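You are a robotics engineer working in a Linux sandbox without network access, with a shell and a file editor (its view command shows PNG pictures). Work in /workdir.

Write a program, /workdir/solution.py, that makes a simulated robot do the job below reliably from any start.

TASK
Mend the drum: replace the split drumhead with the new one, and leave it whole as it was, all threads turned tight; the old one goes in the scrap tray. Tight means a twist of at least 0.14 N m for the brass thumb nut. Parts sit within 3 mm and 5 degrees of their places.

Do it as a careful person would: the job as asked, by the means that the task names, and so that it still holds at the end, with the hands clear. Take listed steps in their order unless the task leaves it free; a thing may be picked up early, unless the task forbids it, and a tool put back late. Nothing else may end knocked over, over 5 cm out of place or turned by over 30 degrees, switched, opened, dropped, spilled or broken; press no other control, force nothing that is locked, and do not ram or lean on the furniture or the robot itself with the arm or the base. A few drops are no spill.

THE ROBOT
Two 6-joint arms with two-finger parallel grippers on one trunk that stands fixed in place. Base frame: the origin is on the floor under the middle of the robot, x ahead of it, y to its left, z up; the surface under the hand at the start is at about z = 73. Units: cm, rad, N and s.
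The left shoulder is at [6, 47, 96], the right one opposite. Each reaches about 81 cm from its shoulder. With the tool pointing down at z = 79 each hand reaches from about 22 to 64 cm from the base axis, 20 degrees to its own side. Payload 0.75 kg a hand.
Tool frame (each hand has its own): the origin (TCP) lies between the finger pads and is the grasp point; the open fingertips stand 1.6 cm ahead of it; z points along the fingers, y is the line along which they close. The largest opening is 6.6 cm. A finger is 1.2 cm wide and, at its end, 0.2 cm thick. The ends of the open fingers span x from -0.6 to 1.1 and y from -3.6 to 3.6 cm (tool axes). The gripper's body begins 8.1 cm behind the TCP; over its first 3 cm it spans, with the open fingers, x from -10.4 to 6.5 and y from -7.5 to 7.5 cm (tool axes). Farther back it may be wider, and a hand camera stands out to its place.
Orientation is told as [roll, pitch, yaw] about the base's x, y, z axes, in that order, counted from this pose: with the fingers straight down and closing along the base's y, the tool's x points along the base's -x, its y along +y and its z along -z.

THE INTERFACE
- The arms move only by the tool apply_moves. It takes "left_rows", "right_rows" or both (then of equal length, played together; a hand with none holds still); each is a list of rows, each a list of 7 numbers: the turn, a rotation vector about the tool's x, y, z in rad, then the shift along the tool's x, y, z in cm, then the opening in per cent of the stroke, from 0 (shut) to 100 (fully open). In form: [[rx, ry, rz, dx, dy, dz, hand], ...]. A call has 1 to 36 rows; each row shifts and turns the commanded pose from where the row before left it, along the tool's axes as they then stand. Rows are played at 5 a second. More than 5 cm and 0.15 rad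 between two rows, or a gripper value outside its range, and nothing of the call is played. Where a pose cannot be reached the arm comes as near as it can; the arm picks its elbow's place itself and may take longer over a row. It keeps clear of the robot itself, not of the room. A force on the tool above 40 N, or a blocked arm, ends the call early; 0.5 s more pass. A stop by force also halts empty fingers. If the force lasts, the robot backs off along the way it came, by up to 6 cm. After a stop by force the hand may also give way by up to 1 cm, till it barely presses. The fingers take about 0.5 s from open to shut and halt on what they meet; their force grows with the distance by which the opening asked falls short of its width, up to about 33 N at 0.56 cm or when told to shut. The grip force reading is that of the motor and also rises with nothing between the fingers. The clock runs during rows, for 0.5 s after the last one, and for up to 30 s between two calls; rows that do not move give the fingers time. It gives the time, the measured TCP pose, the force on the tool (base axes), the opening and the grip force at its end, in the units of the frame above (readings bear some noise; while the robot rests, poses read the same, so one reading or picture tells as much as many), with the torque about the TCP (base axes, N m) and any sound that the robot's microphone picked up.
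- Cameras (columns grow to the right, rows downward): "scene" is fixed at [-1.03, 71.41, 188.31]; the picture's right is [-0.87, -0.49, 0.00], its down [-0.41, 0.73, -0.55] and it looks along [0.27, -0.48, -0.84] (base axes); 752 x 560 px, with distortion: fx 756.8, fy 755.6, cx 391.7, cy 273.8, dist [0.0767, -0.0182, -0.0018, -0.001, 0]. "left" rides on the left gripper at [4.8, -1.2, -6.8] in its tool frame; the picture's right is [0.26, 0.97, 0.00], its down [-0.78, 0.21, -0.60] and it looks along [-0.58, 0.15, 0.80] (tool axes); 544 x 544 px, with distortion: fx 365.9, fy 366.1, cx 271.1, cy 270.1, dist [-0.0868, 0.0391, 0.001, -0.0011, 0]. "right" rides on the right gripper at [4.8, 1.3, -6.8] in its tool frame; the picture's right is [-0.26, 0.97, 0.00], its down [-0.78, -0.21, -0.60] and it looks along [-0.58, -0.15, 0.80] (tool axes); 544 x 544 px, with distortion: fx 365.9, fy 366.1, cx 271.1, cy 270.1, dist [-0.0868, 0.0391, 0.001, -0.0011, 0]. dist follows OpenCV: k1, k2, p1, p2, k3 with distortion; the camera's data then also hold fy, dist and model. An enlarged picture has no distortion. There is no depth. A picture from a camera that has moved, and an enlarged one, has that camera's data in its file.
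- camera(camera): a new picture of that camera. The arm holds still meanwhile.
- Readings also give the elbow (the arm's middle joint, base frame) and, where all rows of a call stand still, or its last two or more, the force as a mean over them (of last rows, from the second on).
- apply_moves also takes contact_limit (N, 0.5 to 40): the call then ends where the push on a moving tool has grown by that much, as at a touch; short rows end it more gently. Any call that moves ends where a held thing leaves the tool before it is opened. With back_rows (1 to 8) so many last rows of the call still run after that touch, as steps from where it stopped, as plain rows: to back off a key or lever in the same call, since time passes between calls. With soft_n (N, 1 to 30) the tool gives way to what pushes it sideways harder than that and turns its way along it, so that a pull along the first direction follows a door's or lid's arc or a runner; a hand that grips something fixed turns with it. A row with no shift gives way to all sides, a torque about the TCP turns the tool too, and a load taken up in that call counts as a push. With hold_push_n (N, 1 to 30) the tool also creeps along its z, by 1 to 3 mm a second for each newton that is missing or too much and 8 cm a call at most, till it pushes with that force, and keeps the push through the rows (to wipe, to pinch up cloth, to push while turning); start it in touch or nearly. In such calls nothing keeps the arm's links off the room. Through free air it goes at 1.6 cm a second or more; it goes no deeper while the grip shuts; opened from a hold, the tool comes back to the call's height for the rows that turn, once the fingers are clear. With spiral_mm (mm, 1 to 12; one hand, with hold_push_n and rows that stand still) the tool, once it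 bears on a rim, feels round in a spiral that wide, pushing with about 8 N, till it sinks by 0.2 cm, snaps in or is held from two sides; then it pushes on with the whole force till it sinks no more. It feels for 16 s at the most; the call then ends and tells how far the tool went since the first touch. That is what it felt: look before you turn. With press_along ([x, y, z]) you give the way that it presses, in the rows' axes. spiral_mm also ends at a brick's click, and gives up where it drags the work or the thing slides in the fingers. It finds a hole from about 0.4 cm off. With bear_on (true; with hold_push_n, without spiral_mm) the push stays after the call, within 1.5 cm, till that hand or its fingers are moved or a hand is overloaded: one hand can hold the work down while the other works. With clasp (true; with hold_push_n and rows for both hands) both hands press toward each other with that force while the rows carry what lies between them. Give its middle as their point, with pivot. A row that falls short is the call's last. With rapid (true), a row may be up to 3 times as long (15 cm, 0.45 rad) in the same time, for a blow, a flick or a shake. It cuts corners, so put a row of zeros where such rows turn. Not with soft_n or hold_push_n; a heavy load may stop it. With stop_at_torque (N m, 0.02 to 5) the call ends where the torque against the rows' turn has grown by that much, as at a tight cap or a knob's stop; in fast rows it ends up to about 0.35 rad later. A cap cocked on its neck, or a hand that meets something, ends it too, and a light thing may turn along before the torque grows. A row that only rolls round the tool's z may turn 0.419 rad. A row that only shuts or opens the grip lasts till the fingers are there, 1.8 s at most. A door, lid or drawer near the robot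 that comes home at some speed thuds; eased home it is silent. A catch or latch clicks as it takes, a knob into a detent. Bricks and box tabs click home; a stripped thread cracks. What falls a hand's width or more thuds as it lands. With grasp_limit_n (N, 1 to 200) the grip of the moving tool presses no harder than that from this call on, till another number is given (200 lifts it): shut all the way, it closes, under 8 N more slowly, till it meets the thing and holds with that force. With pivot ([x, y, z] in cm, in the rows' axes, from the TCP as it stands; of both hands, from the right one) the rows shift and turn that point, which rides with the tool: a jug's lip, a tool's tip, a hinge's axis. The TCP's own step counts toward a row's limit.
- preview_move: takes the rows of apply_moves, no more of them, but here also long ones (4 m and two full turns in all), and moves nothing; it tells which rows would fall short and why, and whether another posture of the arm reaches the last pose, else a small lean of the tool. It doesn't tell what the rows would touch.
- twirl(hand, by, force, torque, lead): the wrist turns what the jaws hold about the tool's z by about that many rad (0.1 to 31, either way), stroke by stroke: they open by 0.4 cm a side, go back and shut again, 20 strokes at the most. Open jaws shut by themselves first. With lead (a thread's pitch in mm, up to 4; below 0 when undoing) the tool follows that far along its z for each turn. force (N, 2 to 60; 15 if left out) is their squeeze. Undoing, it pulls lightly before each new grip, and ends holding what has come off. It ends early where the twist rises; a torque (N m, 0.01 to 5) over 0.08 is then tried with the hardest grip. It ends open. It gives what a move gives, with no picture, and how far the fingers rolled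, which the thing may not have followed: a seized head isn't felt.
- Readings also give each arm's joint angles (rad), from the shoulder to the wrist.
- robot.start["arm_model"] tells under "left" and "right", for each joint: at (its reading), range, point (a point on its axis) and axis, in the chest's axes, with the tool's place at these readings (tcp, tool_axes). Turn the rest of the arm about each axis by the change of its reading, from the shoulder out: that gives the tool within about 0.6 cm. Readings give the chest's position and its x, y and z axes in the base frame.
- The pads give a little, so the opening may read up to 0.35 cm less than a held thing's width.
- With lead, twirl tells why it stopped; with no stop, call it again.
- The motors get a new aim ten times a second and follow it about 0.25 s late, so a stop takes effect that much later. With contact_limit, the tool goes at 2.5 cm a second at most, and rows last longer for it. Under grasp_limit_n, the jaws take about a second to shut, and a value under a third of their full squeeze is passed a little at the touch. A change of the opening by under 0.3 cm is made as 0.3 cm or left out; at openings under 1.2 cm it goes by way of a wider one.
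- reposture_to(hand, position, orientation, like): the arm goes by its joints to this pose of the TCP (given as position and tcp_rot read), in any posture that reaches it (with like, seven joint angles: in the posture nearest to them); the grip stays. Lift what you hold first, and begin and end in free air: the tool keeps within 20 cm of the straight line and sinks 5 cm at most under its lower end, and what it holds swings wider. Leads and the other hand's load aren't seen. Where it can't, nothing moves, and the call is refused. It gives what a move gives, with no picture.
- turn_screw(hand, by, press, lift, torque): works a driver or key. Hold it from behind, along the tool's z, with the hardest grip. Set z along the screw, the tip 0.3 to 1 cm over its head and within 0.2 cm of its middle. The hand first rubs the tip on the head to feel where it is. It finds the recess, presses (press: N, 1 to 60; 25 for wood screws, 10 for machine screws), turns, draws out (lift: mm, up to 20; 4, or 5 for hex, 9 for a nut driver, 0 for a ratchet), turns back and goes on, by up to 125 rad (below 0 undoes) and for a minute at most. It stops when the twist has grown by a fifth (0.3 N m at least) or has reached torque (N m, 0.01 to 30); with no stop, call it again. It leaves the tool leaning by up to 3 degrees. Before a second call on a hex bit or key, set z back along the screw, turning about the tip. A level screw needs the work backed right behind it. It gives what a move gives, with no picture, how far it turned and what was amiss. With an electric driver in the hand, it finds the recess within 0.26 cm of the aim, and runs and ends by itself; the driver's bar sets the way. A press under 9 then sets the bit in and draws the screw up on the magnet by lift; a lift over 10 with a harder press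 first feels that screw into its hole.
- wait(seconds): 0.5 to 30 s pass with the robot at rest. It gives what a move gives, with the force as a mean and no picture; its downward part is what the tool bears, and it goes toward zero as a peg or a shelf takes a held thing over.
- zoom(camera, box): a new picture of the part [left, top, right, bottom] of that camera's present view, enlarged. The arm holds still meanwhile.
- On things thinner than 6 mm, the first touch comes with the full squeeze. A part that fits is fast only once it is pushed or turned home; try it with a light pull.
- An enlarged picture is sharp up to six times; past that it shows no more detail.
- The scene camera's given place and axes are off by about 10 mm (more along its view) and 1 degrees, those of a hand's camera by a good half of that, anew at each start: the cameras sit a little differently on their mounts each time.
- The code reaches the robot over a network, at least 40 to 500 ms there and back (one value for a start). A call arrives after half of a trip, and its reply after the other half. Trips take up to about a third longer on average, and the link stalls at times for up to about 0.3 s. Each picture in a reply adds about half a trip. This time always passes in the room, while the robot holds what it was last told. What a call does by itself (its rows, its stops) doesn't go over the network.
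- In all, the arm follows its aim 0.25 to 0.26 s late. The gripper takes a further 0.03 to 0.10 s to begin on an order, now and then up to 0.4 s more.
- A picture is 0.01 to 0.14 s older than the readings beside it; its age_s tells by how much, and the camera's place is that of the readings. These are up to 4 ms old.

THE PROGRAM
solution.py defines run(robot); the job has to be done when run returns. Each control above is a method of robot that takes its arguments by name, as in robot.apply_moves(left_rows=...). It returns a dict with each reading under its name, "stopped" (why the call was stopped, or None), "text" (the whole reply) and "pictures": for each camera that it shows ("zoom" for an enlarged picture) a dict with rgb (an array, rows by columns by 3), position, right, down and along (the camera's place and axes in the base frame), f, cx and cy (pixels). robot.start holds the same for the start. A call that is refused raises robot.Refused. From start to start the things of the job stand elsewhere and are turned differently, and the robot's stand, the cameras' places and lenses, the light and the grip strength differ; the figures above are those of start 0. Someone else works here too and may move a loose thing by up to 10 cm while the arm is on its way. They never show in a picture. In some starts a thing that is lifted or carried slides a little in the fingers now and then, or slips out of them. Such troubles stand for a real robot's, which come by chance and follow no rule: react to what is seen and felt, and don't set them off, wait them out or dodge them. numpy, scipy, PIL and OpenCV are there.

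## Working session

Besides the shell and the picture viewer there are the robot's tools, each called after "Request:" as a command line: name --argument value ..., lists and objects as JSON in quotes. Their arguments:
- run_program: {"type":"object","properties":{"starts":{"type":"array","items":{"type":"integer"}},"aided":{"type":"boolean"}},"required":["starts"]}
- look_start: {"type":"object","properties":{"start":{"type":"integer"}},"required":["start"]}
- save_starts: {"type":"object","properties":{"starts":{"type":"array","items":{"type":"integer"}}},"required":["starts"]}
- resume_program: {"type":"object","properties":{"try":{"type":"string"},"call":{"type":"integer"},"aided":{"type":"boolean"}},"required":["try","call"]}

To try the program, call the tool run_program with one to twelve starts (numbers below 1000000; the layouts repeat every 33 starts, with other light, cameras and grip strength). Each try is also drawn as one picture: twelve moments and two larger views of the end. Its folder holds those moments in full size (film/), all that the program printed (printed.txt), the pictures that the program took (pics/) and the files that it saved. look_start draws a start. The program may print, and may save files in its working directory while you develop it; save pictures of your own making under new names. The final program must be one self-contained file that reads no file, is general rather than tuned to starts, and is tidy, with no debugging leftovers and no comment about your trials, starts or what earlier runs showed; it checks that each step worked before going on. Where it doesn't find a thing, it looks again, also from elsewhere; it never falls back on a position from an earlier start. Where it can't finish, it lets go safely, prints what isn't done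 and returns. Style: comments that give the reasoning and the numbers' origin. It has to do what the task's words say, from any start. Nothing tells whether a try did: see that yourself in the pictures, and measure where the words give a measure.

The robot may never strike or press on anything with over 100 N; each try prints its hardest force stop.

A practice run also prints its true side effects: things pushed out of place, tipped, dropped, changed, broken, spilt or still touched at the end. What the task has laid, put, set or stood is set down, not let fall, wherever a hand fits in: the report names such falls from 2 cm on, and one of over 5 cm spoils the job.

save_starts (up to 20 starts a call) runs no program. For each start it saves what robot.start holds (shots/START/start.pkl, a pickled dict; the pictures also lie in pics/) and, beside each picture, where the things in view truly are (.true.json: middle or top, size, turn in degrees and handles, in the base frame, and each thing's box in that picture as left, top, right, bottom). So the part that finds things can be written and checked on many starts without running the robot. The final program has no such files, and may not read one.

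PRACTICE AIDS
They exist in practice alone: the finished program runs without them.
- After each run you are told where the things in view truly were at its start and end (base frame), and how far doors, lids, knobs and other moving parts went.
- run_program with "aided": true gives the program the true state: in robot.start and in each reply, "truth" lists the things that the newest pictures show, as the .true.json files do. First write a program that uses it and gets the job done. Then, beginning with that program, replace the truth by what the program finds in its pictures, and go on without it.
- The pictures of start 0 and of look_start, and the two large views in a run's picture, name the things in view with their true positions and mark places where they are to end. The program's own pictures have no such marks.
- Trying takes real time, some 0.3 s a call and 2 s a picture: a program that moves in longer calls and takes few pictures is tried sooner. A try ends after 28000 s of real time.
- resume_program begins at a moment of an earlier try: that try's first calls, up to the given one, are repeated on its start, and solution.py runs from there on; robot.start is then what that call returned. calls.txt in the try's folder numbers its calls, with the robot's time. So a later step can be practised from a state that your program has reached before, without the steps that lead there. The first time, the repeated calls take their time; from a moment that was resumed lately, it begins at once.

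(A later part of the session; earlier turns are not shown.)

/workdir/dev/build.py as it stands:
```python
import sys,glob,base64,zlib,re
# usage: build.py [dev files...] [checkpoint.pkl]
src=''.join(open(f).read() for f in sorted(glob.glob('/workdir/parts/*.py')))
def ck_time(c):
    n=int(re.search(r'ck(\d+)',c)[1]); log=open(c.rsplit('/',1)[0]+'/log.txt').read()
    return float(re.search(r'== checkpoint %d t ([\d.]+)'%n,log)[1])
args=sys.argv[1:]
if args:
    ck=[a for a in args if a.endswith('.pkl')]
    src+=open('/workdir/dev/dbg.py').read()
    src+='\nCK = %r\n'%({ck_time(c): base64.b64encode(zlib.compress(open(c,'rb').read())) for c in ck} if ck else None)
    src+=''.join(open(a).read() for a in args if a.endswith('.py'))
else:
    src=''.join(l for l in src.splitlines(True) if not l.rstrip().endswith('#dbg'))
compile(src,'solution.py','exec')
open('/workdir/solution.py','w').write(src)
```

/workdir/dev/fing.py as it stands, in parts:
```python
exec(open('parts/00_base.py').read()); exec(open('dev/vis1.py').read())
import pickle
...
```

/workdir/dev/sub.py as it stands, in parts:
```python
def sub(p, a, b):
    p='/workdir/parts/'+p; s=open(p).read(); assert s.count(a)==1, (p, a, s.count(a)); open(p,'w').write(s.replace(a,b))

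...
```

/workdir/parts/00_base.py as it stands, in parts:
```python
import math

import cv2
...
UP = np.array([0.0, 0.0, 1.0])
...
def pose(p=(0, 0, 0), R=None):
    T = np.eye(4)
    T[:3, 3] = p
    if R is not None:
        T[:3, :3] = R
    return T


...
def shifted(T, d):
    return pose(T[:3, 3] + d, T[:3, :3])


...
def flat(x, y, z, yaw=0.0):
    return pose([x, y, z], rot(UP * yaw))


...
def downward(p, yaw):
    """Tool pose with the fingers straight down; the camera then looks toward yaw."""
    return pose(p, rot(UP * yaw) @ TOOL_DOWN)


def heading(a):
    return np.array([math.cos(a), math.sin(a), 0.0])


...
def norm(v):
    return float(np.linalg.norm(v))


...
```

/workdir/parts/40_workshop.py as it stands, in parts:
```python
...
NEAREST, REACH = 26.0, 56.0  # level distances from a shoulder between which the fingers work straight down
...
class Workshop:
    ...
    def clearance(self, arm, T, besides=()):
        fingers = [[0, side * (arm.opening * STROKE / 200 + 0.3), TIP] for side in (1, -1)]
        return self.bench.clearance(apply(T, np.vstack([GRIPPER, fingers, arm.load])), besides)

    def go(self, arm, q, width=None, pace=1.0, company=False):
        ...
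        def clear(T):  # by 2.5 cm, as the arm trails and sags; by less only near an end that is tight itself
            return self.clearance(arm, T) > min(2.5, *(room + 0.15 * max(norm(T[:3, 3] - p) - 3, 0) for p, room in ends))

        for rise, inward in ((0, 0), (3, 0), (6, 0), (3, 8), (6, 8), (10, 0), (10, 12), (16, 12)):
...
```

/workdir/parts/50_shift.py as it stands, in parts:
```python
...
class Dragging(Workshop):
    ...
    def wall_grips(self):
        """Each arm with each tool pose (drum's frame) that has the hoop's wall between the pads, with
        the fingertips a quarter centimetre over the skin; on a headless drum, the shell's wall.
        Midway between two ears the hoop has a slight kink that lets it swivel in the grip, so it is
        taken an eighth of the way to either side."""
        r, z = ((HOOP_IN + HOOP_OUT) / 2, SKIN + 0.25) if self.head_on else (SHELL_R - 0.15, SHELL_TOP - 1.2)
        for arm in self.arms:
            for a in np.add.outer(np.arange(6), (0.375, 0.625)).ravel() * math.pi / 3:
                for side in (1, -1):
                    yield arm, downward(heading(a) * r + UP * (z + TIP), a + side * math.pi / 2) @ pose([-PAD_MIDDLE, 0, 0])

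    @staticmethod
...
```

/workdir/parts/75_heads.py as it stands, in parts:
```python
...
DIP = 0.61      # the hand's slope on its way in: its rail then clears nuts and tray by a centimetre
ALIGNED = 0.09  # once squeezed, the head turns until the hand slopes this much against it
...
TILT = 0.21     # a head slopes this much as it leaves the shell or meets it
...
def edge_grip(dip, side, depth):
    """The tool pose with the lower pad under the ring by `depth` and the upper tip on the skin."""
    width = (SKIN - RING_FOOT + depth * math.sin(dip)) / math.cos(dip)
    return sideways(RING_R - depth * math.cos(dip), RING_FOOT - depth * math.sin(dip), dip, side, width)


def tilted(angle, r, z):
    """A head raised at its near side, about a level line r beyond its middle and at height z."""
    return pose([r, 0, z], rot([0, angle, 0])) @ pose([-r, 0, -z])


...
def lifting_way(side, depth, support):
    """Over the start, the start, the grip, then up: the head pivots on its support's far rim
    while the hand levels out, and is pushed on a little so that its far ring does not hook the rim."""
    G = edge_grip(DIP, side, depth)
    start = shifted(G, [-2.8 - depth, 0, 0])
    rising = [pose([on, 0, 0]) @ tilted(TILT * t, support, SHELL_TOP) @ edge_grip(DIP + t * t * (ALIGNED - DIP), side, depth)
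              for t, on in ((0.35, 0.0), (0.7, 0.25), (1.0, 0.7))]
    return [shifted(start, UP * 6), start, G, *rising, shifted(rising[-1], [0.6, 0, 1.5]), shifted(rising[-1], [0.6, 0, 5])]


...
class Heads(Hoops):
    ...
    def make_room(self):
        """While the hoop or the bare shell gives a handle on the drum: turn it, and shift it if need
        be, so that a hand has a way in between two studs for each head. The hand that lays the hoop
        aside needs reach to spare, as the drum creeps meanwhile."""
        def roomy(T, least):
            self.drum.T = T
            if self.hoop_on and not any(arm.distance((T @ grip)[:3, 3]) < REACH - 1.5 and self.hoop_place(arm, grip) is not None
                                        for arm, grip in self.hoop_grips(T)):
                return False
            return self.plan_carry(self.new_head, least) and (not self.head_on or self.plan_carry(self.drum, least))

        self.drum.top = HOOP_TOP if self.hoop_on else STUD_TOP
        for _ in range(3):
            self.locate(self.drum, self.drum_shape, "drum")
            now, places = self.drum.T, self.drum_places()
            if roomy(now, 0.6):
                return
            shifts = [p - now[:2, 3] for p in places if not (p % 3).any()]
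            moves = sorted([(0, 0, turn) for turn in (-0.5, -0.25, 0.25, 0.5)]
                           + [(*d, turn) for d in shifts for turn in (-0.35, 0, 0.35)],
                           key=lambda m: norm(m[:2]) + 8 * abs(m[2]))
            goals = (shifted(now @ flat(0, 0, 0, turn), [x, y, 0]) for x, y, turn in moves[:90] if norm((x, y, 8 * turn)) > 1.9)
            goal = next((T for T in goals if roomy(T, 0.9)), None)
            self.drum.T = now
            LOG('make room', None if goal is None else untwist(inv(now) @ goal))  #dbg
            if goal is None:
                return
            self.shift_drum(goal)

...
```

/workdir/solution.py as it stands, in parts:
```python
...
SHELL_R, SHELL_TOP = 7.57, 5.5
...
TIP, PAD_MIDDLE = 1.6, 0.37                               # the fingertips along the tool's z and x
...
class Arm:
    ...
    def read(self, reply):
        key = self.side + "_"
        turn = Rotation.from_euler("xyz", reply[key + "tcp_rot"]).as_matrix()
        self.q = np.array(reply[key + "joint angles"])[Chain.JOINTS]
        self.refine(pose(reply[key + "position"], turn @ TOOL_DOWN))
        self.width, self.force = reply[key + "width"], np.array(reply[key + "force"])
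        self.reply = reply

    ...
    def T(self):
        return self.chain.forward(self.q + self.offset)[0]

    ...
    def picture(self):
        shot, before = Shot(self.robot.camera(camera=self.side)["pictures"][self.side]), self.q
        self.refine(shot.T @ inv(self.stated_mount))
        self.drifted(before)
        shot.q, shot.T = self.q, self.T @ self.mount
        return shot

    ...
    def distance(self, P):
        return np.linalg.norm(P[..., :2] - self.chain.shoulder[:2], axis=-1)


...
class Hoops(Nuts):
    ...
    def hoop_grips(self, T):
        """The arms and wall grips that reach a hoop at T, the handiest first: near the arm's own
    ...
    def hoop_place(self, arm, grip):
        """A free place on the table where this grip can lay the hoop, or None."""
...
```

```bash
cd /workdir; python3 - <<'E'
exec(open('/workdir/dev/sub.py').read())
sub('00_base.py','import math\n','''"""Mend a drum with two soft arms and their hand cameras.

The six thumb nuts come off and are stood on the table, the hoop is laid aside, the split head goes
into the scrap tray and the new one onto the shell; then hoop and nuts go back, the nuts are
tightened in rounds, and the drum is put back where it stood.

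Things are found by fitting their outlines to the edges in a picture. The arms are first calibrated
on the drum itself, and every grip is aimed anew from close by. Units: cm, rad, N; a pose is a 4 x 4
matrix in the base frame unless told otherwise.
"""

import math
''')
sub('40_workshop.py','''            return self.clearance(arm, T) > min(2.5, *(room + 0.15 * max(norm(T[:3, 3] - p) - 3, 0) for p, room in ends))
''','''            needed = (room + 0.15 * max(norm(T[:3, 3] - p) - 3, 0) for p, room in ends)
            return self.clearance(arm, T) > min(2.5, *needed)
''')
sub('50_shift.py','''                for side in (1, -1):
                    yield arm, downward(heading(a) * r + UP * (z + TIP), a + side * math.pi / 2) @ pose([-PAD_MIDDLE, 0, 0])
''','''                for yaw in (a + math.pi / 2, a - math.pi / 2):
                    yield arm, downward(heading(a) * r + UP * (z + TIP), yaw) @ pose([-PAD_MIDDLE, 0, 0])
''')
sub('75_heads.py','''    rising = [pose([on, 0, 0]) @ tilted(TILT * t, support, SHELL_TOP) @ edge_grip(DIP + t * t * (ALIGNED - DIP), side, depth)
              for t, on in ((0.35, 0.0), (0.7, 0.25), (1.0, 0.7))]
    return [shifted(start, UP * 6), start, G, *rising, shifted(rising[-1], [0.6, 0, 1.5]), shifted(rising[-1], [0.6, 0, 5])]
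''','''    rising = [pose([on, 0, 0]) @ tilted(TILT * t, support, SHELL_TOP)
              @ edge_grip(DIP + t * t * (ALIGNED - DIP), side, depth) for t, on in ((0.35, 0), (0.7, 0.25), (1, 0.7))]
    return [shifted(start, UP * 6), start, G, *rising, *(shifted(rising[-1], [0.6, 0, z]) for z in (1.5, 5))]
''')
sub('75_heads.py','''            if self.hoop_on and not any(arm.distance((T @ grip)[:3, 3]) < REACH - 1.5 and self.hoop_place(arm, grip) is not None
                                        for arm, grip in self.hoop_grips(T)):
''','''            if self.hoop_on and not any(arm.distance((T @ grip)[:3, 3]) < REACH - 1.5
                                        and self.hoop_place(arm, grip) is not None for arm, grip in self.hoop_grips(T)):
''')
sub('75_heads.py','''            goals = (shifted(now @ flat(0, 0, 0, turn), [x, y, 0]) for x, y, turn in moves[:90] if norm((x, y, 8 * turn)) > 1.9)
''','''            goals = (shifted(now @ flat(0, 0, 0, turn), [x, y, 0]) for x, y, turn in moves[:90]
                     if norm((x, y, 8 * turn)) > 1.9)  # a smaller move cannot be made
''')
E
python3 dev/build.py; python3 dev/lint.py; cp solution.py /tmp/prod_v1.py; python3 dev/build.py dev/none.py; cat dev/dbg.py | head -60
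```

```text
undefined set()
unused {'run'}
unknown attrs set()
long lines []


import pickle, sys, time, os
np.set_printoptions(precision=3, suppress=True, linewidth=190)
class Rec:
    """Development wrapper: counts calls, keeps a log."""
    def __init__(s, robot, n=0):
        s._r, s.n, s.start, s.Refused = robot, n, robot.start, robot.Refused
        s.t = 0; s.truth = robot.start.get('truth')
    def __getattr__(s, name):
        f = getattr(s._r, name)
        def g(**k):
            r = f(**k); s.n += 1; s.t = r.get('time_s', s.t); s.truth = r.get('truth', s.truth)
            extra = [l for l in r['text'].split('\n') if not l.startswith(('time_s', 'left_', 'right_', 'chest', 'taken', 'stops so far')) and 'joints allow' not in l and 'times; it' not in l]
            if r['stopped'] or extra: LOG('   call', s.n, name, '|', r['stopped'], '|', ' / '.join(extra))
            return r
        return g
    def __getstate__(s): return {}
    def __setstate__(s, d): pass
def LOG(*a):
    with open('log.txt', 'a') as f: print(*a, file=f)
NP = [0]
def keep(shot, name, *draw):
    NP[0] += 1
    k = 1
    im = shot.rgb[:, :, ::-1].copy()
    for outline, T in draw:
        for u in edge_samples(shot, outline, T)[0]:
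            im[int(round(u[1])), int(round(u[0]))] = (0, 255, 0)
    name = name.replace(' ', '')
    cv2.imwrite(f'k{NP[0]:03d}_{name}.jpg', im, [cv2.IMWRITE_JPEG_QUALITY, 93])
    d = {a: b for a, b in shot.__dict__.items() if a not in ('light', 'warmth', 'planes')}
    pickle.dump((d, [T for _, T in draw]), open(f'k{NP[0]:03d}_{name}.pkl', 'wb'))
    with open('log.txt', 'a') as f: f.write(f'[{NP[0]}] ')
def things(robot, name):
    return [t for t in (robot.truth or []) if name in t['name']]
def brief(robot, *names):
    return ' ; '.join(f"{t['name'][-9:]} {t['centre']} y{t['yaw']} t{t['tilt']}" for n in names for t in things(robot, n) if 'centre' in t)
import types, base64, zlib
def _register():
    m = types.ModuleType(__name__); m.__dict__.update(globals()); sys.modules[__name__] = m
def near_truth(robot, name, T):
    t = [t for t in things(robot, name) if 'centre' in t]
    t = min(t, key=lambda t: norm(np.array(t['centre'][:2]) - T[:2, 3])) if t else None
    return t and f"{t['centre']} y{t['yaw']} t{t['tilt']}"
def checkpoint(job, note=''):
    _register(); robot = job.arms[0].robot
    replies = [a.reply for a in job.arms]
    for a in job.arms: a.reply = {k: v for k, v in a.reply.items() if k not in ('pictures', 'truth')}
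    pickle.dump((job, robot.n), open(f'ck{robot.n:04d}.pkl', 'wb'))
    LOG('== checkpoint', robot.n, 't', robot.t, note)
def restore(robot):
    _register()
    job, n = pickle.loads(zlib.decompress(base64.b64decode(CK[min(CK, key=lambda t: abs(t - robot.start['time_s']))])))
    robot = Rec(robot, n)
    for a in job.arms: a.robot = robot
    return job
def TRIM(side, *a):
    with open('trim.txt', 'a') as f: print(side, *np.round(np.concatenate(a) * 1000, 2), file=f)
def rel_yaw(arm):
```

Request:
run_program --starts '[80,81,82,83,84,85,86,87,88,89,90,91]' --aided true

```text
start 80: the program ran to its end; ended at 2661 s after 1837 calls; force stops 0; side effects: none; picture: runs/065_start80/film.png
truly, at the start (base frame, cm): blue drum shell middle [41.2, 4.6, 76.2], turned -67.0 degrees; drum hoop middle [41.2, 4.6, 79.0], turned -67.0 degrees; new drumhead middle [43.5, -24.0, 77.5], turned -91.0 degrees; brass thumb nut middle [49.6, -1.7, 79.5], turned -67.0 degrees; brass thumb nut middle [50.8, 8.7, 79.5], turned -67.0 degrees; brass thumb nut middle [42.5, 14.9, 79.5], turned -67.0 degrees; brass thumb nut middle [32.9, 10.8, 79.5], turned -67.0 degrees; brass thumb nut middle [31.7, 0.5, 79.5], turned -67.0 degrees; brass thumb nut middle [40.0, -5.7, 79.5], turned -67.0 degrees; split drumhead middle [41.2, 4.6, 78.0], turned -67.0 degrees; drum scrap top [44.4, 39.6, 73.4], turned -101.0 degrees; scrap tray middle [44.4, 39.6, 74.4], turned -101.0 degrees
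truly, at the end (base frame, cm): blue drum shell middle [40.3, 4.2, 76.2], turned -70.0 degrees; drum hoop middle [40.4, 4.3, 78.9], turned -70.0 degrees; new drumhead middle [40.4, 4.2, 78.0], turned -149.0 degrees; brass thumb nut middle [48.2, -2.5, 79.5], turned -84.0 degrees; brass thumb nut middle [50.1, 7.7, 79.5], turned -44.0 degrees; brass thumb nut middle [42.2, 14.5, 79.5], turned 140.0 degrees; brass thumb nut middle [32.4, 11.0, 79.5], turned -170.0 degrees; brass thumb nut middle [30.5, 0.7, 79.5], turned 99.0 degrees; brass thumb nut middle [38.4, -6.0, 79.5], turned 167.0 degrees; split drumhead middle [44.7, 39.0, 74.1], turned 143.0 degrees; drum scrap top [44.4, 39.6, 73.4], turned -101.0 degrees; scrap tray middle [44.4, 39.6, 74.4], turned -101.0 degrees; round wooden rest middle [43.5, -24.0, 75.5], turned -91.0 degrees
The drum is mended.

start 81: the program ran to its end; ended at 3280 s after 1795 calls; force stops 0; side effects: none; picture: runs/065_start81/film.png
truly, at the start (base frame, cm): blue drum shell middle [43.8, -17.1, 76.2], turned -120.0 degrees; drum hoop middle [43.8, -17.1, 79.0], turned -120.0 degrees; new drumhead middle [42.5, -49.0, 77.5], turned -80.0 degrees; brass thumb nut middle [43.8, -27.5, 79.5], turned -120.0 degrees; brass thumb nut middle [52.8, -22.3, 79.5], turned -120.0 degrees; brass thumb nut middle [52.8, -11.9, 79.5], turned -120.0 degrees; brass thumb nut middle [43.7, -6.7, 79.5], turned -120.0 degrees; brass thumb nut middle [34.8, -11.9, 79.5], turned -120.0 degrees; brass thumb nut middle [34.8, -22.3, 79.5], turned -120.0 degrees; split drumhead middle [43.8, -17.1, 78.0], turned -120.0 degrees; drum scrap top [37.9, 14.1, 73.4], turned -97.0 degrees; scrap tray middle [37.9, 14.1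, 74.4], turned -97.0 degrees; drum leaflet middle [72.6, -15.1, 86.3], turned -89.0 degrees
truly, at the end (base frame, cm): blue drum shell middle [43.8, -17.1, 76.2], turned -119.0 degrees; drum hoop middle [43.9, -17.0, 78.9], turned -119.0 degrees; new drumhead middle [43.9, -17.0, 78.0], turned 84.0 degrees; brass thumb nut middle [44.0, -27.5, 79.5], turned -108.0 degrees; brass thumb nut middle [52.9, -22.0, 79.5], turned -78.0 degrees; brass thumb nut middle [52.7, -11.6, 79.5], turned -175.0 degrees; brass thumb nut middle [43.5, -6.7, 79.5], turned 109.0 degrees; brass thumb nut middle [34.7, -12.1, 79.5], turned 54.0 degrees; brass thumb nut middle [34.9, -22.5, 79.5], turned -86.0 degrees; split drumhead middle [38.4, 13.9, 74.1], turned -74.0 degrees; drum scrap top [37.9, 14.1, 73.4], turned -97.0 degrees; round wooden rest middle [42.5, -49.0, 75.5], turned -80.0 degrees
The drum is mended.

start 82: the program ran to its end; ended at 3370 s after 2311 calls; force stops 0; side effects: none; picture: runs/065_start82/film.png
truly, at the start (base frame, cm): blue drum shell middle [43.6, 3.1, 76.2], turned -68.0 degrees; drum hoop middle [43.6, 3.1, 79.0], turned -68.0 degrees; new drumhead middle [35.5, -23.5, 77.5], turned -78.0 degrees; brass thumb nut middle [51.8, -3.3, 79.5], turned -68.0 degrees; brass thumb nut middle [53.3, 6.9, 79.5], turned -68.0 degrees; brass thumb nut middle [45.1, 13.4, 79.5], turned -68.0 degrees; brass thumb nut middle [35.5, 9.6, 79.5], turned -68.0 degrees; brass thumb nut middle [34.0, -0.7, 79.5], turned -68.0 degrees; brass thumb nut middle [42.1, -7.2, 79.5], turned -68.0 degrees; split drumhead middle [43.6, 3.1, 78.0], turned -68.0 degrees; drum scrap top [42.1, 31.3, 73.4], turned -97.0 degrees; scrap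 tray middle [42.1, 31.3, 74.4], turned -97.0 degrees
truly, at the end (base frame, cm): blue drum shell middle [43.5, 3.0, 76.2], turned -68.0 degrees; drum hoop middle [43.5, 3.0, 78.9], turned -68.0 degrees; new drumhead middle [43.5, 3.0, 78.0], turned -169.0 degrees; brass thumb nut middle [51.7, -3.4, 79.5], turned -89.0 degrees; brass thumb nut middle [53.1, 6.9, 79.5], turned -16.0 degrees; brass thumb nut middle [45.0, 13.3, 79.5], turned -143.0 degrees; brass thumb nut middle [35.3, 9.4, 79.5], turned 130.0 degrees; brass thumb nut middle [33.8, -0.9, 79.5], turned 110.0 degrees; brass thumb nut middle [42.0, -7.3, 79.5], turned 127.0 degrees; split drumhead middle [42.5, 31.2, 74.1], turned 51.0 degrees; drum scrap top [42.1, 31.3, 73.4], turned -97.0 degrees; round wooden rest middle [35.5, -23.5, 75.5], turned -78.0 degrees; scrap tray middle [42.1, 31.3, 74.4], turned -97.0 degrees
The drum is mended.

start 83: the program ran to its end; ended at 3070 s after 1950 calls; force stops 0; side effects: none; picture: runs/065_start83/film.png
truly, at the start (base frame, cm): blue drum shell middle [41.4, -4.1, 76.2], turned -67.0 degrees; drum hoop middle [41.4, -4.1, 79.0], turned -67.0 degrees; new drumhead middle [43.2, -28.8, 77.5], turned -94.0 degrees; brass thumb nut middle [49.7, -10.3, 79.5], turned -67.0 degrees; brass thumb nut middle [51.0, 0.0, 79.5], turned -67.0 degrees; brass thumb nut middle [42.7, 6.3, 79.5], turned -67.0 degrees; brass thumb nut middle [33.1, 2.2, 79.5], turned -67.0 degrees; brass thumb nut middle [31.8, -8.1, 79.5], turned -67.0 degrees; brass thumb nut middle [40.1, -14.4, 79.5], turned -67.0 degrees; split drumhead middle [41.4, -4.1, 78.0], turned -67.0 degrees; drum scrap top [33.4, 33.4, 73.4], turned -96.0 degrees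; scrap tray middle [33.4, 33.4, 74.4], turned -96.0 degrees; drum leaflet middle [69.6, 4.8, 86.3], turned -87.0 degrees
truly, at the end (base frame, cm): blue drum shell middle [41.9, -4.3, 76.2], turned -72.0 degrees; drum hoop middle [41.8, -4.4, 78.9], turned -72.0 degrees; new drumhead middle [41.8, -4.4, 78.0], turned -6.0 degrees; brass thumb nut middle [49.7, -11.2, 79.5], turned -66.0 degrees; brass thumb nut middle [51.8, -1.1, 79.5], turned -16.0 degrees; brass thumb nut middle [44.0, 5.8, 79.5], turned -57.0 degrees; brass thumb nut middle [34.1, 2.5, 79.5], turned -160.0 degrees; brass thumb nut middle [32.0, -7.6, 79.5], turned 144.0 degrees; brass thumb nut middle [39.8, -14.5, 79.5], turned -144.0 degrees; split drumhead middle [32.7, 31.4, 74.1], turned -101.0 degrees; drum scrap top [33.4, 33.4, 73.4], turned -96.0 degrees; scrap tray middle [33.4, 33.4, 74.4], turned -96.0 degrees; round wooden rest middle [43.2, -28.8, 75.5], turned -94.0 degrees
The drum is mended.

start 84: the program ran to its end; ended at 3196 s after 1983 calls; force stops 0; side effects: none; picture: runs/065_start84/film.png
truly, at the start (base frame, cm): blue drum shell middle [38.5, -9.0, 76.2], turned -109.0 degrees; drum hoop middle [38.5, -9.0, 79.0], turned -109.0 degrees; new drumhead middle [50.3, -35.6, 77.5], turned -94.0 degrees; brass thumb nut middle [40.5, -19.3, 79.5], turned -109.0 degrees; brass thumb nut middle [48.3, -12.4, 79.5], turned -109.0 degrees; brass thumb nut middle [46.3, -2.2, 79.5], turned -109.0 degrees; brass thumb nut middle [36.5, 1.2, 79.5], turned -109.0 degrees; brass thumb nut middle [28.7, -5.6, 79.5], turned -109.0 degrees; brass thumb nut middle [30.6, -15.9, 79.5], turned -109.0 degrees; split drumhead middle [38.5,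 -9.0, 78.0], turned -109.0 degrees; drum scrap top [36.3, 19.6, 73.4], turned -86.0 degrees; scrap tray middle [36.3, 19.6, 74.4], turned -86.0 degrees; drum leaflet middle [68.8, 8.5, 86.3], turned -79.0 degrees
truly, at the end (base frame, cm): blue drum shell middle [38.4, -8.9, 76.2], turned -107.0 degrees; drum hoop middle [38.5, -8.9, 78.9], turned -108.0 degrees; new drumhead middle [38.5, -9.0, 78.0], turned -69.0 degrees; brass thumb nut middle [40.6, -19.1, 79.5], turned -88.0 degrees; brass thumb nut middle [48.3, -12.0, 79.5], turned -71.0 degrees; brass thumb nut middle [46.0, -1.9, 79.5], turned -127.0 degrees; brass thumb nut middle [36.1, 1.2, 79.5], turned 75.0 degrees; brass thumb nut middle [28.5, -5.8, 79.5], turned 56.0 degrees; brass thumb nut middle [30.7, -16.0, 79.5], turned 24.0 degrees; split drumhead middle [36.4, 17.7, 74.1], turned -79.0 degrees; drum scrap top [36.3, 19.6, 73.4], turned -86.0 degrees; round wooden rest middle [50.3, -35.6, 75.5], turned -94.0 degrees; scrap tray middle [36.3, 19.6, 74.4], turned -86.0 degrees
The drum is mended.

start 85: the program ran to its end; ended at 3397 s after 2293 calls; force stops 0; side effects: none; picture: runs/065_start85/film.png
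truly, at the start (base frame, cm): blue drum shell middle [43.0, -1.8, 76.2], turned -95.0 degrees; drum hoop middle [43.0, -1.8, 79.0], turned -95.0 degrees; new drumhead middle [39.8, -29.3, 77.5], turned -69.0 degrees; brass thumb nut middle [47.4, -11.2, 79.5], turned -95.0 degrees; brass thumb nut middle [53.3, -2.6, 79.5], turned -95.0 degrees; brass thumb nut middle [48.8, 6.7, 79.5], turned -95.0 degrees; brass thumb nut middle [38.5, 7.6, 79.5], turned -94.0 degrees; brass thumb nut middle [32.6, -1.0, 79.5], turned -94.0 degrees; brass thumb nut middle [37.1, -10.4, 79.5], turned -94.0 degrees; split drumhead middle [43.0, -1.8, 78.0], turned -95.0 degrees; drum scrap top [46.3, 30.4, 73.4], turned -114.0 degrees; scrap tray middle [46.3, 30.4, 74.4], turned -114.0 degrees
truly, at the end (base frame, cm): blue drum shell middle [43.0, -1.3, 76.2], turned -91.0 degrees; drum hoop middle [43.1, -1.2, 78.9], turned -91.0 degrees; new drumhead middle [43.1, -1.2, 78.0], turned -123.0 degrees; brass thumb nut middle [48.1, -10.4, 79.5], turned -61.0 degrees; brass thumb nut middle [53.4, -1.5, 79.5], turned -35.0 degrees; brass thumb nut middle [48.4, 7.6, 79.5], turned -104.0 degrees; brass thumb nut middle [38.0, 7.8, 79.5], turned 40.0 degrees; brass thumb nut middle [32.6, -1.1, 79.5], turned 40.0 degrees; brass thumb nut middle [37.7, -10.2, 79.5], turned 34.0 degrees; split drumhead middle [47.6, 30.7, 74.1], turned 88.0 degrees; drum scrap top [46.3, 30.4, 73.4], turned -114.0 degrees; round wooden rest middle [39.8, -29.3, 75.5], turned -69.0 degrees; scrap tray middle [46.3, 30.4, 74.4], turned -114.0 degrees
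The drum is mended.

start 86: the program ran to its end; ended at 1114 s after 668 calls; force stops 0; side effects: none; picture: runs/065_start86/film.png
truly, at the start (base frame, cm): blue drum shell middle [41.6, 0.8, 76.2], turned -78.0 degrees; drum hoop middle [41.6, 0.8, 79.0], turned -78.0 degrees; new drumhead middle [42.5, -27.2, 77.5], turned -76.0 degrees; brass thumb nut middle [48.5, -6.9, 79.5], turned -78.0 degrees; brass thumb nut middle [51.7, 2.9, 79.5], turned -78.0 degrees; brass thumb nut middle [44.8, 10.7, 79.5], turned -78.0 degrees; brass thumb nut middle [34.6, 8.6, 79.5], turned -78.0 degrees; brass thumb nut middle [31.4, -1.3, 79.5], turned -78.0 degrees; brass thumb nut middle [38.3, -9.1, 79.5], turned -78.0 degrees; split drumhead middle [41.6, 0.8, 78.0], turned -78.0 degrees; drum scrap top [41.7, 34.9, 73.4], turned -94.0 degrees; scrap tray middle [41.7, 34.9, 74.4], turned -94.0 degrees
truly, at the end (base frame, cm): blue drum shell middle [41.0, 1.8, 76.2], turned -170.0 degrees; drum hoop middle [53.1, 59.1, 74.9], turned -103.0 degrees; new drumhead middle [53.1, 59.1, 73.7], turned -14.0 degrees; brass thumb nut middle [34.7, -51.1, 74.2], turned 98.0 degrees; brass thumb nut middle [37.8, -58.1, 74.2], turned 87.0 degrees; brass thumb nut middle [37.8, 54.8, 74.2], turned -57.0 degrees; brass thumb nut middle [32.8, 57.0, 74.2], turned -51.0 degrees; brass thumb nut middle [30.7, -61.0, 74.2], turned 124.0 degrees; brass thumb nut middle [32.6, -56.1, 74.2], turned -179.0 degrees; split drumhead middle [43.5, 35.4, 74.1], turned -39.0 degrees; drum scrap top [41.7, 34.9, 73.4], turned -94.0 degrees; scrap tray middle [41.7, 34.9, 74.4], turned -94.0 degrees; round wooden rest middle [42.5, -27.2, 75.5], turned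 -76.0 degrees
Stopped: the drum is not to be seen. Not done: put the hoop back; put the nuts back; tighten the nuts; put the drum back in its place; clear the hands.

start 87: the program ran to its end; ended at 1086 s after 670 calls; force stops 0; side effects: none; picture: runs/065_start87/film.png
truly, at the start (base frame, cm): blue drum shell middle [39.3, -3.3, 76.2], turned -76.0 degrees; drum hoop middle [39.3, -3.3, 79.0], turned -76.0 degrees; new drumhead middle [37.2, -35.5, 77.5], turned -126.0 degrees; brass thumb nut middle [46.5, -10.8, 79.5], turned -76.0 degrees; brass thumb nut middle [49.4, -0.9, 79.5], turned -76.0 degrees; brass thumb nut middle [42.2, 6.7, 79.5], turned -76.0 degrees; brass thumb nut middle [32.1, 4.2, 79.5], turned -76.0 degrees; brass thumb nut middle [29.2, -5.8, 79.5], turned -76.0 degrees; brass thumb nut middle [36.3, -13.3, 79.5], turned -76.0 degrees; split drumhead middle [39.3, -3.3, 78.0], turned -76.0 degrees; drum scrap top [35.8, 27.8, 73.4], turned -101.0 degrees; scrap tray middle [35.8, 27.8, 74.4], turned -101.0 degrees
truly, at the end (base frame, cm): blue drum shell middle [39.1, -6.2, 76.2], turned -23.0 degrees; drum hoop middle [39.0, -6.1, 78.9], turned -23.0 degrees; new drumhead middle [37.2, -35.5, 77.5], turned -126.0 degrees; brass thumb nut middle [32.0, -65.8, 74.2], turned 157.0 degrees; brass thumb nut middle [43.1, 3.3, 80.1], turned 104.0 degrees; brass thumb nut middle [35.4, 46.4, 74.2], turned -72.0 degrees; brass thumb nut middle [33.2, 51.5, 74.2], turned -34.0 degrees; brass thumb nut middle [35.8, -55.8, 74.2], turned 178.0 degrees; brass thumb nut middle [34.0, -61.0, 74.2], turned 168.0 degrees; split drumhead middle [39.1, -6.1, 78.0], turned -24.0 degrees; drum scrap top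 [35.8, 27.8, 73.4], turned -101.0 degrees; scrap tray middle [35.8, 27.8, 74.4], turned -101.0 degrees
Stopped: a nut does not come off. Not done: take the nuts off; make room for the hands; lift the hoop off; lay the split head in the scrap tray; seat the new head; put the hoop back; put the nuts back; tighten the nuts; put the drum back in its place; clear the hands.

start 88: the program ran to its end; ended at 2760 s after 2009 calls; force stops 0; side effects: none; picture: runs/065_start88/film.png
truly, at the start (base frame, cm): blue drum shell middle [42.5, -2.3, 76.2], turned -76.0 degrees; drum hoop middle [42.5, -2.3, 79.0], turned -76.0 degrees; new drumhead middle [48.2, -31.3, 77.5], turned -122.0 degrees; brass thumb nut middle [49.8, -9.7, 79.5], turned -76.0 degrees; brass thumb nut middle [52.6, 0.3, 79.5], turned -76.0 degrees; brass thumb nut middle [45.4, 7.7, 79.5], turned -76.0 degrees; brass thumb nut middle [35.3, 5.2, 79.5], turned -76.0 degrees; brass thumb nut middle [32.4, -4.8, 79.5], turned -76.0 degrees; brass thumb nut middle [39.7, -12.3, 79.5], turned -76.0 degrees; split drumhead middle [42.5, -2.3, 78.0], turned -76.0 degrees; drum scrap top [49.2, 28.0, 73.4], turned -86.0 degrees; scrap tray middle [49.2, 28.0, 74.4], turned -86.0 degrees
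truly, at the end (base frame, cm): blue drum shell middle [42.6, -2.5, 76.2], turned -76.0 degrees; drum hoop middle [42.6, -2.6, 78.9], turned -76.0 degrees; new drumhead middle [42.7, -2.6, 78.0], turned -55.0 degrees; brass thumb nut middle [49.8, -10.0, 79.5], turned -91.0 degrees; brass thumb nut middle [52.7, 0.0, 79.5], turned -47.0 degrees; brass thumb nut middle [45.5, 7.5, 79.5], turned -139.0 degrees; brass thumb nut middle [35.4, 5.0, 79.5], turned -169.0 degrees; brass thumb nut middle [32.5, -5.0, 79.5], turned 97.0 degrees; brass thumb nut middle [39.7, -12.5, 79.5], turned 16.0 degrees; split drumhead middle [50.4, 25.8, 74.1], turned -62.0 degrees; drum scrap top [49.2, 28.0, 73.4], turned -86.0 degrees; round wooden rest middle [48.2, -31.3, 75.5], turned -122.0 degrees; scrap tray middle [49.2, 28.0, 74.4], turned -86.0 degrees
The drum is mended.

start 89: the program ran to its end; ended at 3332 s after 1962 calls; force stops 0; side effects: none; picture: runs/065_start89/film.png
truly, at the start (base frame, cm): blue drum shell middle [39.5, -1.3, 76.2], turned -123.0 degrees; drum hoop middle [39.5, -1.3, 79.0], turned -123.0 degrees; new drumhead middle [51.5, -34.1, 77.5], turned -76.0 degrees; brass thumb nut middle [38.9, -11.7, 79.5], turned -123.0 degrees; brass thumb nut middle [48.2, -7.0, 79.5], turned -123.0 degrees; brass thumb nut middle [48.8, 3.4, 79.5], turned -123.0 degrees; brass thumb nut middle [40.1, 9.1, 79.5], turned -123.0 degrees; brass thumb nut middle [30.8, 4.4, 79.5], turned -123.0 degrees; brass thumb nut middle [30.2, -6.0, 79.5], turned -123.0 degrees; split drumhead middle [39.5, -1.3, 78.0], turned -123.0 degrees; drum scrap top [38.2, 30.1, 73.4], turned -96.0 degrees; scrap tray middle [38.2, 30.1, 74.4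], turned -96.0 degrees; round wooden rest middle [51.5, -34.1, 75.5], turned -76.0 degrees
truly, at the end (base frame, cm): blue drum shell middle [39.1, -1.3, 76.2], turned -121.0 degrees; drum hoop middle [39.2, -1.3, 78.9], turned -121.0 degrees; new drumhead middle [39.2, -1.3, 78.0], turned 49.0 degrees; brass thumb nut middle [38.9, -11.7, 79.5], turned -96.0 degrees; brass thumb nut middle [48.3, 3.7, 79.5], turned -75.0 degrees; brass thumb nut middle [39.4, 9.1, 79.5], turned -54.0 degrees; brass thumb nut middle [30.0, -6.3, 79.5], turned 168.0 degrees; split drumhead middle [38.1, 28.2, 74.1], turned -162.0 degrees; drum scrap top [38.2, 30.1, 73.4], turned -96.0 degrees; scrap tray middle [38.2, 30.1, 74.4], turned -96.0 degrees; round wooden rest middle [51.5, -34.1, 75.5], turned -76.0 degrees
The drum is mended.

start 90: the program ran to its end; ended at 3125 s after 2182 calls; force stops 0; side effects: none; picture: runs/065_start90/film.png
truly, at the start (base frame, cm): blue drum shell middle [49.4, 8.2, 76.2], turned -81.0 degrees; drum hoop middle [49.4, 8.2, 79.0], turned -81.0 degrees; new drumhead middle [40.4, -23.2, 77.5], turned -124.0 degrees; brass thumb nut middle [55.9, 0.1, 79.5], turned -81.0 degrees; brass thumb nut middle [59.6, 9.8, 79.5], turned -81.0 degrees; brass thumb nut middle [53.1, 17.9, 79.5], turned -81.0 degrees; brass thumb nut middle [42.8, 16.3, 79.5], turned -81.0 degrees; brass thumb nut middle [39.1, 6.7, 79.5], turned -81.0 degrees; brass thumb nut middle [45.6, -1.5, 79.5], turned -81.0 degrees; split drumhead middle [49.4, 8.2, 78.0], turned -81.0 degrees; drum scrap top [40.7, 33.3, 73.4], turned -89.0 degrees; scrap tray middle [40.7, 33.3, 74.4], turned -89.0 degrees
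truly, at the end (base frame, cm): blue drum shell middle [49.7, 8.7, 76.2], turned -78.0 degrees; drum hoop middle [49.7, 8.8, 78.9], turned -79.0 degrees; new drumhead middle [49.6, 8.8, 78.0], turned -80.0 degrees; brass thumb nut middle [56.6, 1.0, 79.5], turned -72.0 degrees; brass thumb nut middle [59.9, 10.8, 79.5], turned -80.0 degrees; brass thumb nut middle [53.0, 18.6, 79.5], turned -12.0 degrees; brass thumb nut middle [42.8, 16.5, 79.5], turned -171.0 degrees; brass thumb nut middle [39.5, 6.7, 79.5], turned 117.0 degrees; brass thumb nut middle [46.4, -1.1, 79.5], turned 165.0 degrees; split drumhead middle [40.8, 31.7, 74.1], turned -58.0 degrees; drum scrap top [40.8, 33.6, 73.4], turned -88.0 degrees; scrap tray middle [40.8, 33.6, 74.4], turned -88.0 degrees; round wooden rest middle [40.4, -23.2, 75.5], turned -124.0 degrees
The drum is mended.

start 91: the program ran to its end; ended at 3134 s after 2016 calls; force stops 0; side effects: none; picture: runs/065_start91/film.png
truly, at the start (base frame, cm): blue drum shell middle [37.5, -2.5, 76.2], turned -129.0 degrees; drum hoop middle [37.5, -2.5, 79.0], turned -129.0 degrees; new drumhead middle [37.1, -33.6, 77.5], turned -121.0 degrees; brass thumb nut middle [35.9, -12.8, 79.5], turned -129.0 degrees; brass thumb nut middle [45.6, -9.0, 79.5], turned -129.0 degrees; brass thumb nut middle [47.2, 1.2, 79.5], turned -129.0 degrees; brass thumb nut middle [39.1, 7.7, 79.5], turned -129.0 degrees; brass thumb nut middle [29.4, 4.0, 79.5], turned -129.0 degrees; brass thumb nut middle [27.8, -6.3, 79.5], turned -129.0 degrees; split drumhead middle [37.5, -2.5, 78.0], turned -129.0 degrees; drum scrap top [38.6, 35.0, 73.4], turned -93.0 degrees; scrap tray middle [38.6, 35.0, 74.4],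 turned -93.0 degrees
truly, at the end (base frame, cm): blue drum shell middle [37.7, -2.6, 76.2], turned -130.0 degrees; drum hoop middle [37.7, -2.5, 78.9], turned -130.0 degrees; new drumhead middle [37.7, -2.6, 78.0], turned -154.0 degrees; brass thumb nut middle [35.9, -12.8, 79.5], turned -175.0 degrees; brass thumb nut middle [45.7, -9.3, 79.5], turned -82.0 degrees; brass thumb nut middle [47.4, 1.0, 79.5], turned 147.0 degrees; brass thumb nut middle [39.5, 7.6, 79.5], turned 39.0 degrees; brass thumb nut middle [29.7, 4.1, 79.5], turned -49.0 degrees; brass thumb nut middle [27.9, -6.2, 79.5], turned 71.0 degrees; split drumhead middle [38.9, 34.4, 74.1], turned 64.0 degrees; drum scrap top [38.6, 35.0, 73.4], turned -93.0 degrees; round wooden rest middle [37.1, -33.6, 75.5], turned -121.0 degrees; scrap tray middle [38.6, 35.0, 74.4], turned -93.0 degrees
The drum is mended.
```

```bash
cd /workdir; grep -n "########" runs/065_start86/log.txt; sed -n '/######## put the hoop back/,$p' runs/065_start86/log.txt | grep -v "settled\|^go \|\] go " | cut -c1-260 | head -70
```

```text
1:######## look over the table 0
17:######## take the nuts off 85.9
276:######## make room for the hands 795.0
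295:######## lift the hoop off 819.1
314:######## lay the split head in the scrap tray 856.1
334:######## seat the new head 917.4
361:######## put the hoop back 971.6
######## put the hoop back 971.6
[120] locate drum 0.85 254 [ 0.389 -0.15  -0.075 -0.001  0.001 -0.014]
[121] locate hoop 0.98 227 [ 0.117  0.176  0.1    0.001 -0.008  0.03 ]
[122] close 0.91 123 [-0.116 -0.046  0.053  0.005  0.001 -0.001]
wall left 0.18 [-0.036  0.24   0.106 -0.01   0.004  0.009]
lifted 0.18 drum hoop [51.4, 59.4, 78.8] y-101.0 t2 ; rum shell [40.5, 1.3, 76.2] y-169.0 t0
drum in 0.92 [ 0.029 -0.057  0.009 -0.005 -0.004  0.011]
[123] see hoop 0.85 0.89 [-0.637  0.236  2.223 -0.011  0.032  0.027] [-0.008 -0.036 -0.005 -0.001 -0.     0.001] drum hoop [40.8, 1.9, 81.1] y-167.0 t2 ; rum shell [40.5, 1.3, 76.2] y-169.0 t0
lowered [ 0.116 -0.082  0.822 -0.001  0.003 -0.006] [ 6.8 -8.5 -4.9] drum hoop [40.5, 1.3, 79.8] y-169.0 t0 ; rum shell [40.5, 1.4, 76.2] y-169.0 t0 ;  drumhead [40.6, 1.5, 78.0] y-80.0 t0
[124] locate drum 0.87 250 [-0.144  0.048  0.461  0.027  0.038 -0.006]
seat 0.46 0.051 drum hoop [40.4, 1.3, 79.4] y-169.0 t3 ;  drumhead [40.6, 1.5, 78.0] y-80.0 t0 ; rum shell [40.5, 1.4, 76.2] y-169.0 t0
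[125] locate drum 0.89 256 [-0.332  0.182  0.311  0.032  0.008  0.012]
seat 0.32 0.036 drum hoop [40.5, 1.8, 79.3] y-168.0 t2 ;  drumhead [40.5, 1.8, 78.0] y-79.0 t0 ; rum shell [40.5, 1.7, 76.2] y-168.0 t0
[126] locate drum 0.9 226 [ 0.01   0.173  0.28   0.033  0.006 -0.009]
seat 0.29 0.037 drum hoop [40.6, 1.9, 79.2] y-169.0 t2 ;  drumhead [40.6, 1.9, 78.0] y-80.0 t0 ; rum shell [40.6, 1.8, 76.2] y-169.0 t0
PRESS 20 0.3 0.08 [-8.1  8.6 21.5] drum hoop [40.8, 1.8, 79.5] y-170.0 t0 ;  drumhead [40.8, 1.8, 78.2] y-80.0 t2 ; rum shell [40.6, 1.8, 76.2] y-169.0 t0
[127] locate drum 0.9 243 [ 0.112 -0.002  0.272  0.025  0.002 -0.017]
seat 0.28 0.027 drum hoop [40.7, 1.8, 79.3] y-169.0 t2 ;  drumhead [40.8, 1.8, 78.0] y-80.0 t0 ; rum shell [40.7, 1.8, 76.2] y-169.0 t0
PRESS 30 0.45 0.13 [-8.3  8.6 33.1] drum hoop [41.1, 1.5, 79.5] y-172.0 t1 ;  drumhead [41.1, 1.5, 78.3] y-83.0 t2 ; rum shell [41.0, 1.6, 76.2] y-172.0 t0
[128] locate drum 0.89 228 [ 0.224  0.318  0.263  0.034  0.004 -0.038]
seat 0.27 0.037 drum hoop [41.0, 1.6, 79.2] y-172.0 t2 ;  drumhead [41.0, 1.6, 78.0] y-83.0 t0 ; rum shell [41.0, 1.6, 76.2] y-172.0 t0
== checkpoint 641 t 1062.8 hoop caught
[129] locate drum 0.88 248 [ 0.056 -0.126  0.344  0.016  0.001 -0.002]
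[130] close 0.61 122 [-0.114  0.16   0.085  0.     0.002  0.021]
wall left 0.18 [ 0.22  -0.082 -0.147  0.006 -0.003  0.011]
lifted 0.18 drum hoop [40.9, 1.9, 83.9] y-169.0 t3 ; rum shell [41.0, 1.8, 76.2] y-170.0 t0
laid 0.18 [52.506 59.201 68.681] drum hoop [52.3, 58.9, 74.9] y-103.0 t2 ; rum shell [41.0, 1.8, 76.2] y-170.0 t0
[131] locate drum 0.37 242 [ 0.351 -0.672 -0.244 -0.     0.004  0.082]
[132] locate drum 0.49 288 [-0.061 -0.267  0.142 -0.001  0.     0.021]
[133] locate drum 0.54 289 [-0.184 -0.181  0.303 -0.005 -0.008  0.012]
[134] locate drum 0.45 290 [ 0.225 -0.364 -0.034  0.     0.005  0.039]
```

```bash
cd /workdir; grep -n "#### nut\|give up\|checkpoint\|bring" runs/065_start87/log.txt | cut -c1-150
```

```text
16:== checkpoint 44 t 86.5 STEP look over the table
18:#### nut 4 right 86.5
56:== checkpoint 108 t 198.4 nut 4 off
57:#### nut 3 right 198.4
95:== checkpoint 171 t 305.1 nut 3 off
96:#### nut 2 left 305.1
135:== checkpoint 233 t 407.4 nut 2 off
136:#### nut 1 left 407.4
175:== checkpoint 296 t 507.6 nut 1 off
176:#### nut 5 right 507.6
215:== checkpoint 361 t 619.5 nut 5 off
218:bring (np.float64(84.39902249222062), np.float64(37.0), np.float64(-3.0), np.float64(1.0474505140374406)) [37.755 -7.    73.   ] 0.697450514037452
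230:#### nut 0 left 641.5
269:!! give up 0 0.0
275:== checkpoint 457 t 766.0 nut 0 off
276:#### nut 0 left 766.0
284:!! give up 0 0.0
290:== checkpoint 475 t 792.5 nut 0 off
291:#### nut 0 left 792.5
299:!! give up 0 0.0
305:== checkpoint 492 t 817.8 nut 0 off
309:bring (np.float64(88.23770722174186), np.float64(37.0), np.float64(-3.5), np.float64(1.0885480017275972)) [37.544 -6.269 73.   ] 1.088548001727608
321:#### nut 0 left 840.0
330:!! give up 0 0.0
336:== checkpoint 525 t 871.6 nut 0 off
340:bring (np.float64(88.85348602690124), np.float64(37.5), np.float64(-3.5), np.float64(1.1286364187685232)) [37.289 -4.767 73.   ] 0.978636418768534
354:bring (np.float64(89.77931321956679), np.float64(38.5), np.float64(-3.5), np.float64(1.1989521229620288)) [37.805 -4.183 73.   ] 1.04895212296204
366:#### nut 0 left 908.2
375:!! give up 0 0.0
381:== checkpoint 573 t 940.5 nut 0 off
385:bring (np.float64(89.60495170109522), np.float64(38.0), np.float64(-3.0), np.float64(1.1302799533003378)) [38.583 -4.981 73.   ] 1.130279953300348
399:bring (np.float64(89.37335799894622), np.float64(39.0), np.float64(-3.0), np.float64(1.2085347227618317)) [38.451 -3.615 73.   ] 1.058534722761843
411:#### nut 0 left 977.6
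420:!! give up 0 0.0
426:== checkpoint 619 t 1007.7 nut 0 off
430:bring (np.float64(89.20561764985288), np.float64(38.5), np.float64(-3.5), np.float64(1.2081804419363535)) [39.759 -4.888 73.   ] 1.108180441936364
442:#### nut 0 left 1028.7
451:!! give up 0 0.0
457:== checkpoint 651 t 1056.9 nut 0 off
458:#### nut 0 left 1056.9
466:!! give up 0 0.0
472:== checkpoint 668 t 1082.3 nut 0 off
```

```bash
cd /workdir; sed -n '254,292p' runs/065_start87/log.txt | grep -v "^go \|\] go " | cut -c1-250
```

```text
   settled 1 [ 0.503 -0.115 -0.366  0.025  0.582 -0.149]
[89] close 0.96 203 [ 0.033  0.004 -0.047 -0.004 -0.004 -0.003]
   nut 0 0.97 108 lift 0.591 in tool [-0.108 -0.011  2.458] [42.6, 7.4, 80.0] y165.0 t0  [38.3, -2.1, 76.2] y-24.0 t0
   settled 1 [ 0.123 -0.488 -0.13  -0.018  0.581 -0.101]
[90] close 0.94 202 [ 0.025  0.008 -0.086 -0.005 -0.004  0.005]
   nut 0 0.96 109 lift 0.672 in tool [-0.09  -0.005  2.514] [42.5, 7.4, 80.1] y136.0 t0  [38.3, -2.1, 76.2] y-24.0 t0
   settled 0 [-0.933 -0.064  0.793 -0.148  0.522 -0.   ]
[91] close 0.91 129 [-0.076 -0.105  0.02  -0.002 -0.001  0.009]
[92] pull [ 0.011 -0.02   0.553] shares 0.69 0.73 2.06 [42.6, 7.4, 80.8] y108.0 t1 rum shell [38.3, -2.1, 76.2] y-24.0 t0
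[93] pull [ 0.188 -0.2    1.59 ] shares 0.67 0.84 2.06 [42.7, 7.2, 81.8] y108.0 t1 rum shell [38.3, -2.1, 76.2] y-24.0 t0
back down 0.04684783498139211
[94] close 0.9 198 [ 0.073  0.097 -0.074 -0.007 -0.001 -0.01 ]
   nut 0 0.93 107 lift 0.747 in tool [0.107 0.066 2.401] [42.5, 7.5, 80.1] y107.0 t0  [38.3, -2.0, 76.2] y-24.0 t0
   settled 0 [ 0.738  0.217  0.586 -0.222  0.597 -0.001]
   call 449 apply_moves | stopped in row 6 (left hand): the held thing left the tool; the commanded pose is now the measured one | stopped in row 6 (left hand): the held thing left the tool; the commanded pose is now the measured one
!! give up 0 0.0
[95] locate drum 0.93 290 [-0.812 -0.291 -0.038 -0.005  0.004 -0.   ]
== checkpoint 457 t 766.0 nut 0 off
#### nut 0 left 766.0
[96] close 0.9 311 [-0.153 -0.108 -0.037 -0.001  0.001  0.002]
   settled 0 [-0.754 -0.082  0.036  0.131 -0.115 -0.096]
[97] close 0.94 181 [-0.144 -0.108 -0.163 -0.003 -0.     0.002]
   nut 0 0.99 91 lift 0.743 in tool [-0.09   0.362  2.415] [42.6, 6.2, 80.1] y103.0 t0  [38.3, -3.3, 76.2] y-24.0 t0
   settled 2 [-0.647 -0.452  0.805 -0.167 -0.113  0.038]
   call 467 apply_moves | stopped in row 6 (left hand): the held thing left the tool; the commanded pose is now the measured one | stopped in row 6 (left hand): the held thing left the tool; the commanded pose is now the measured one
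!! give up 0 0.0
[98] locate drum 0.93 291 [-1.178 -0.21  -0.076 -0.004  0.006 -0.03 ]
== checkpoint 475 t 792.5 nut 0 off
#### nut 0 left 792.5
```

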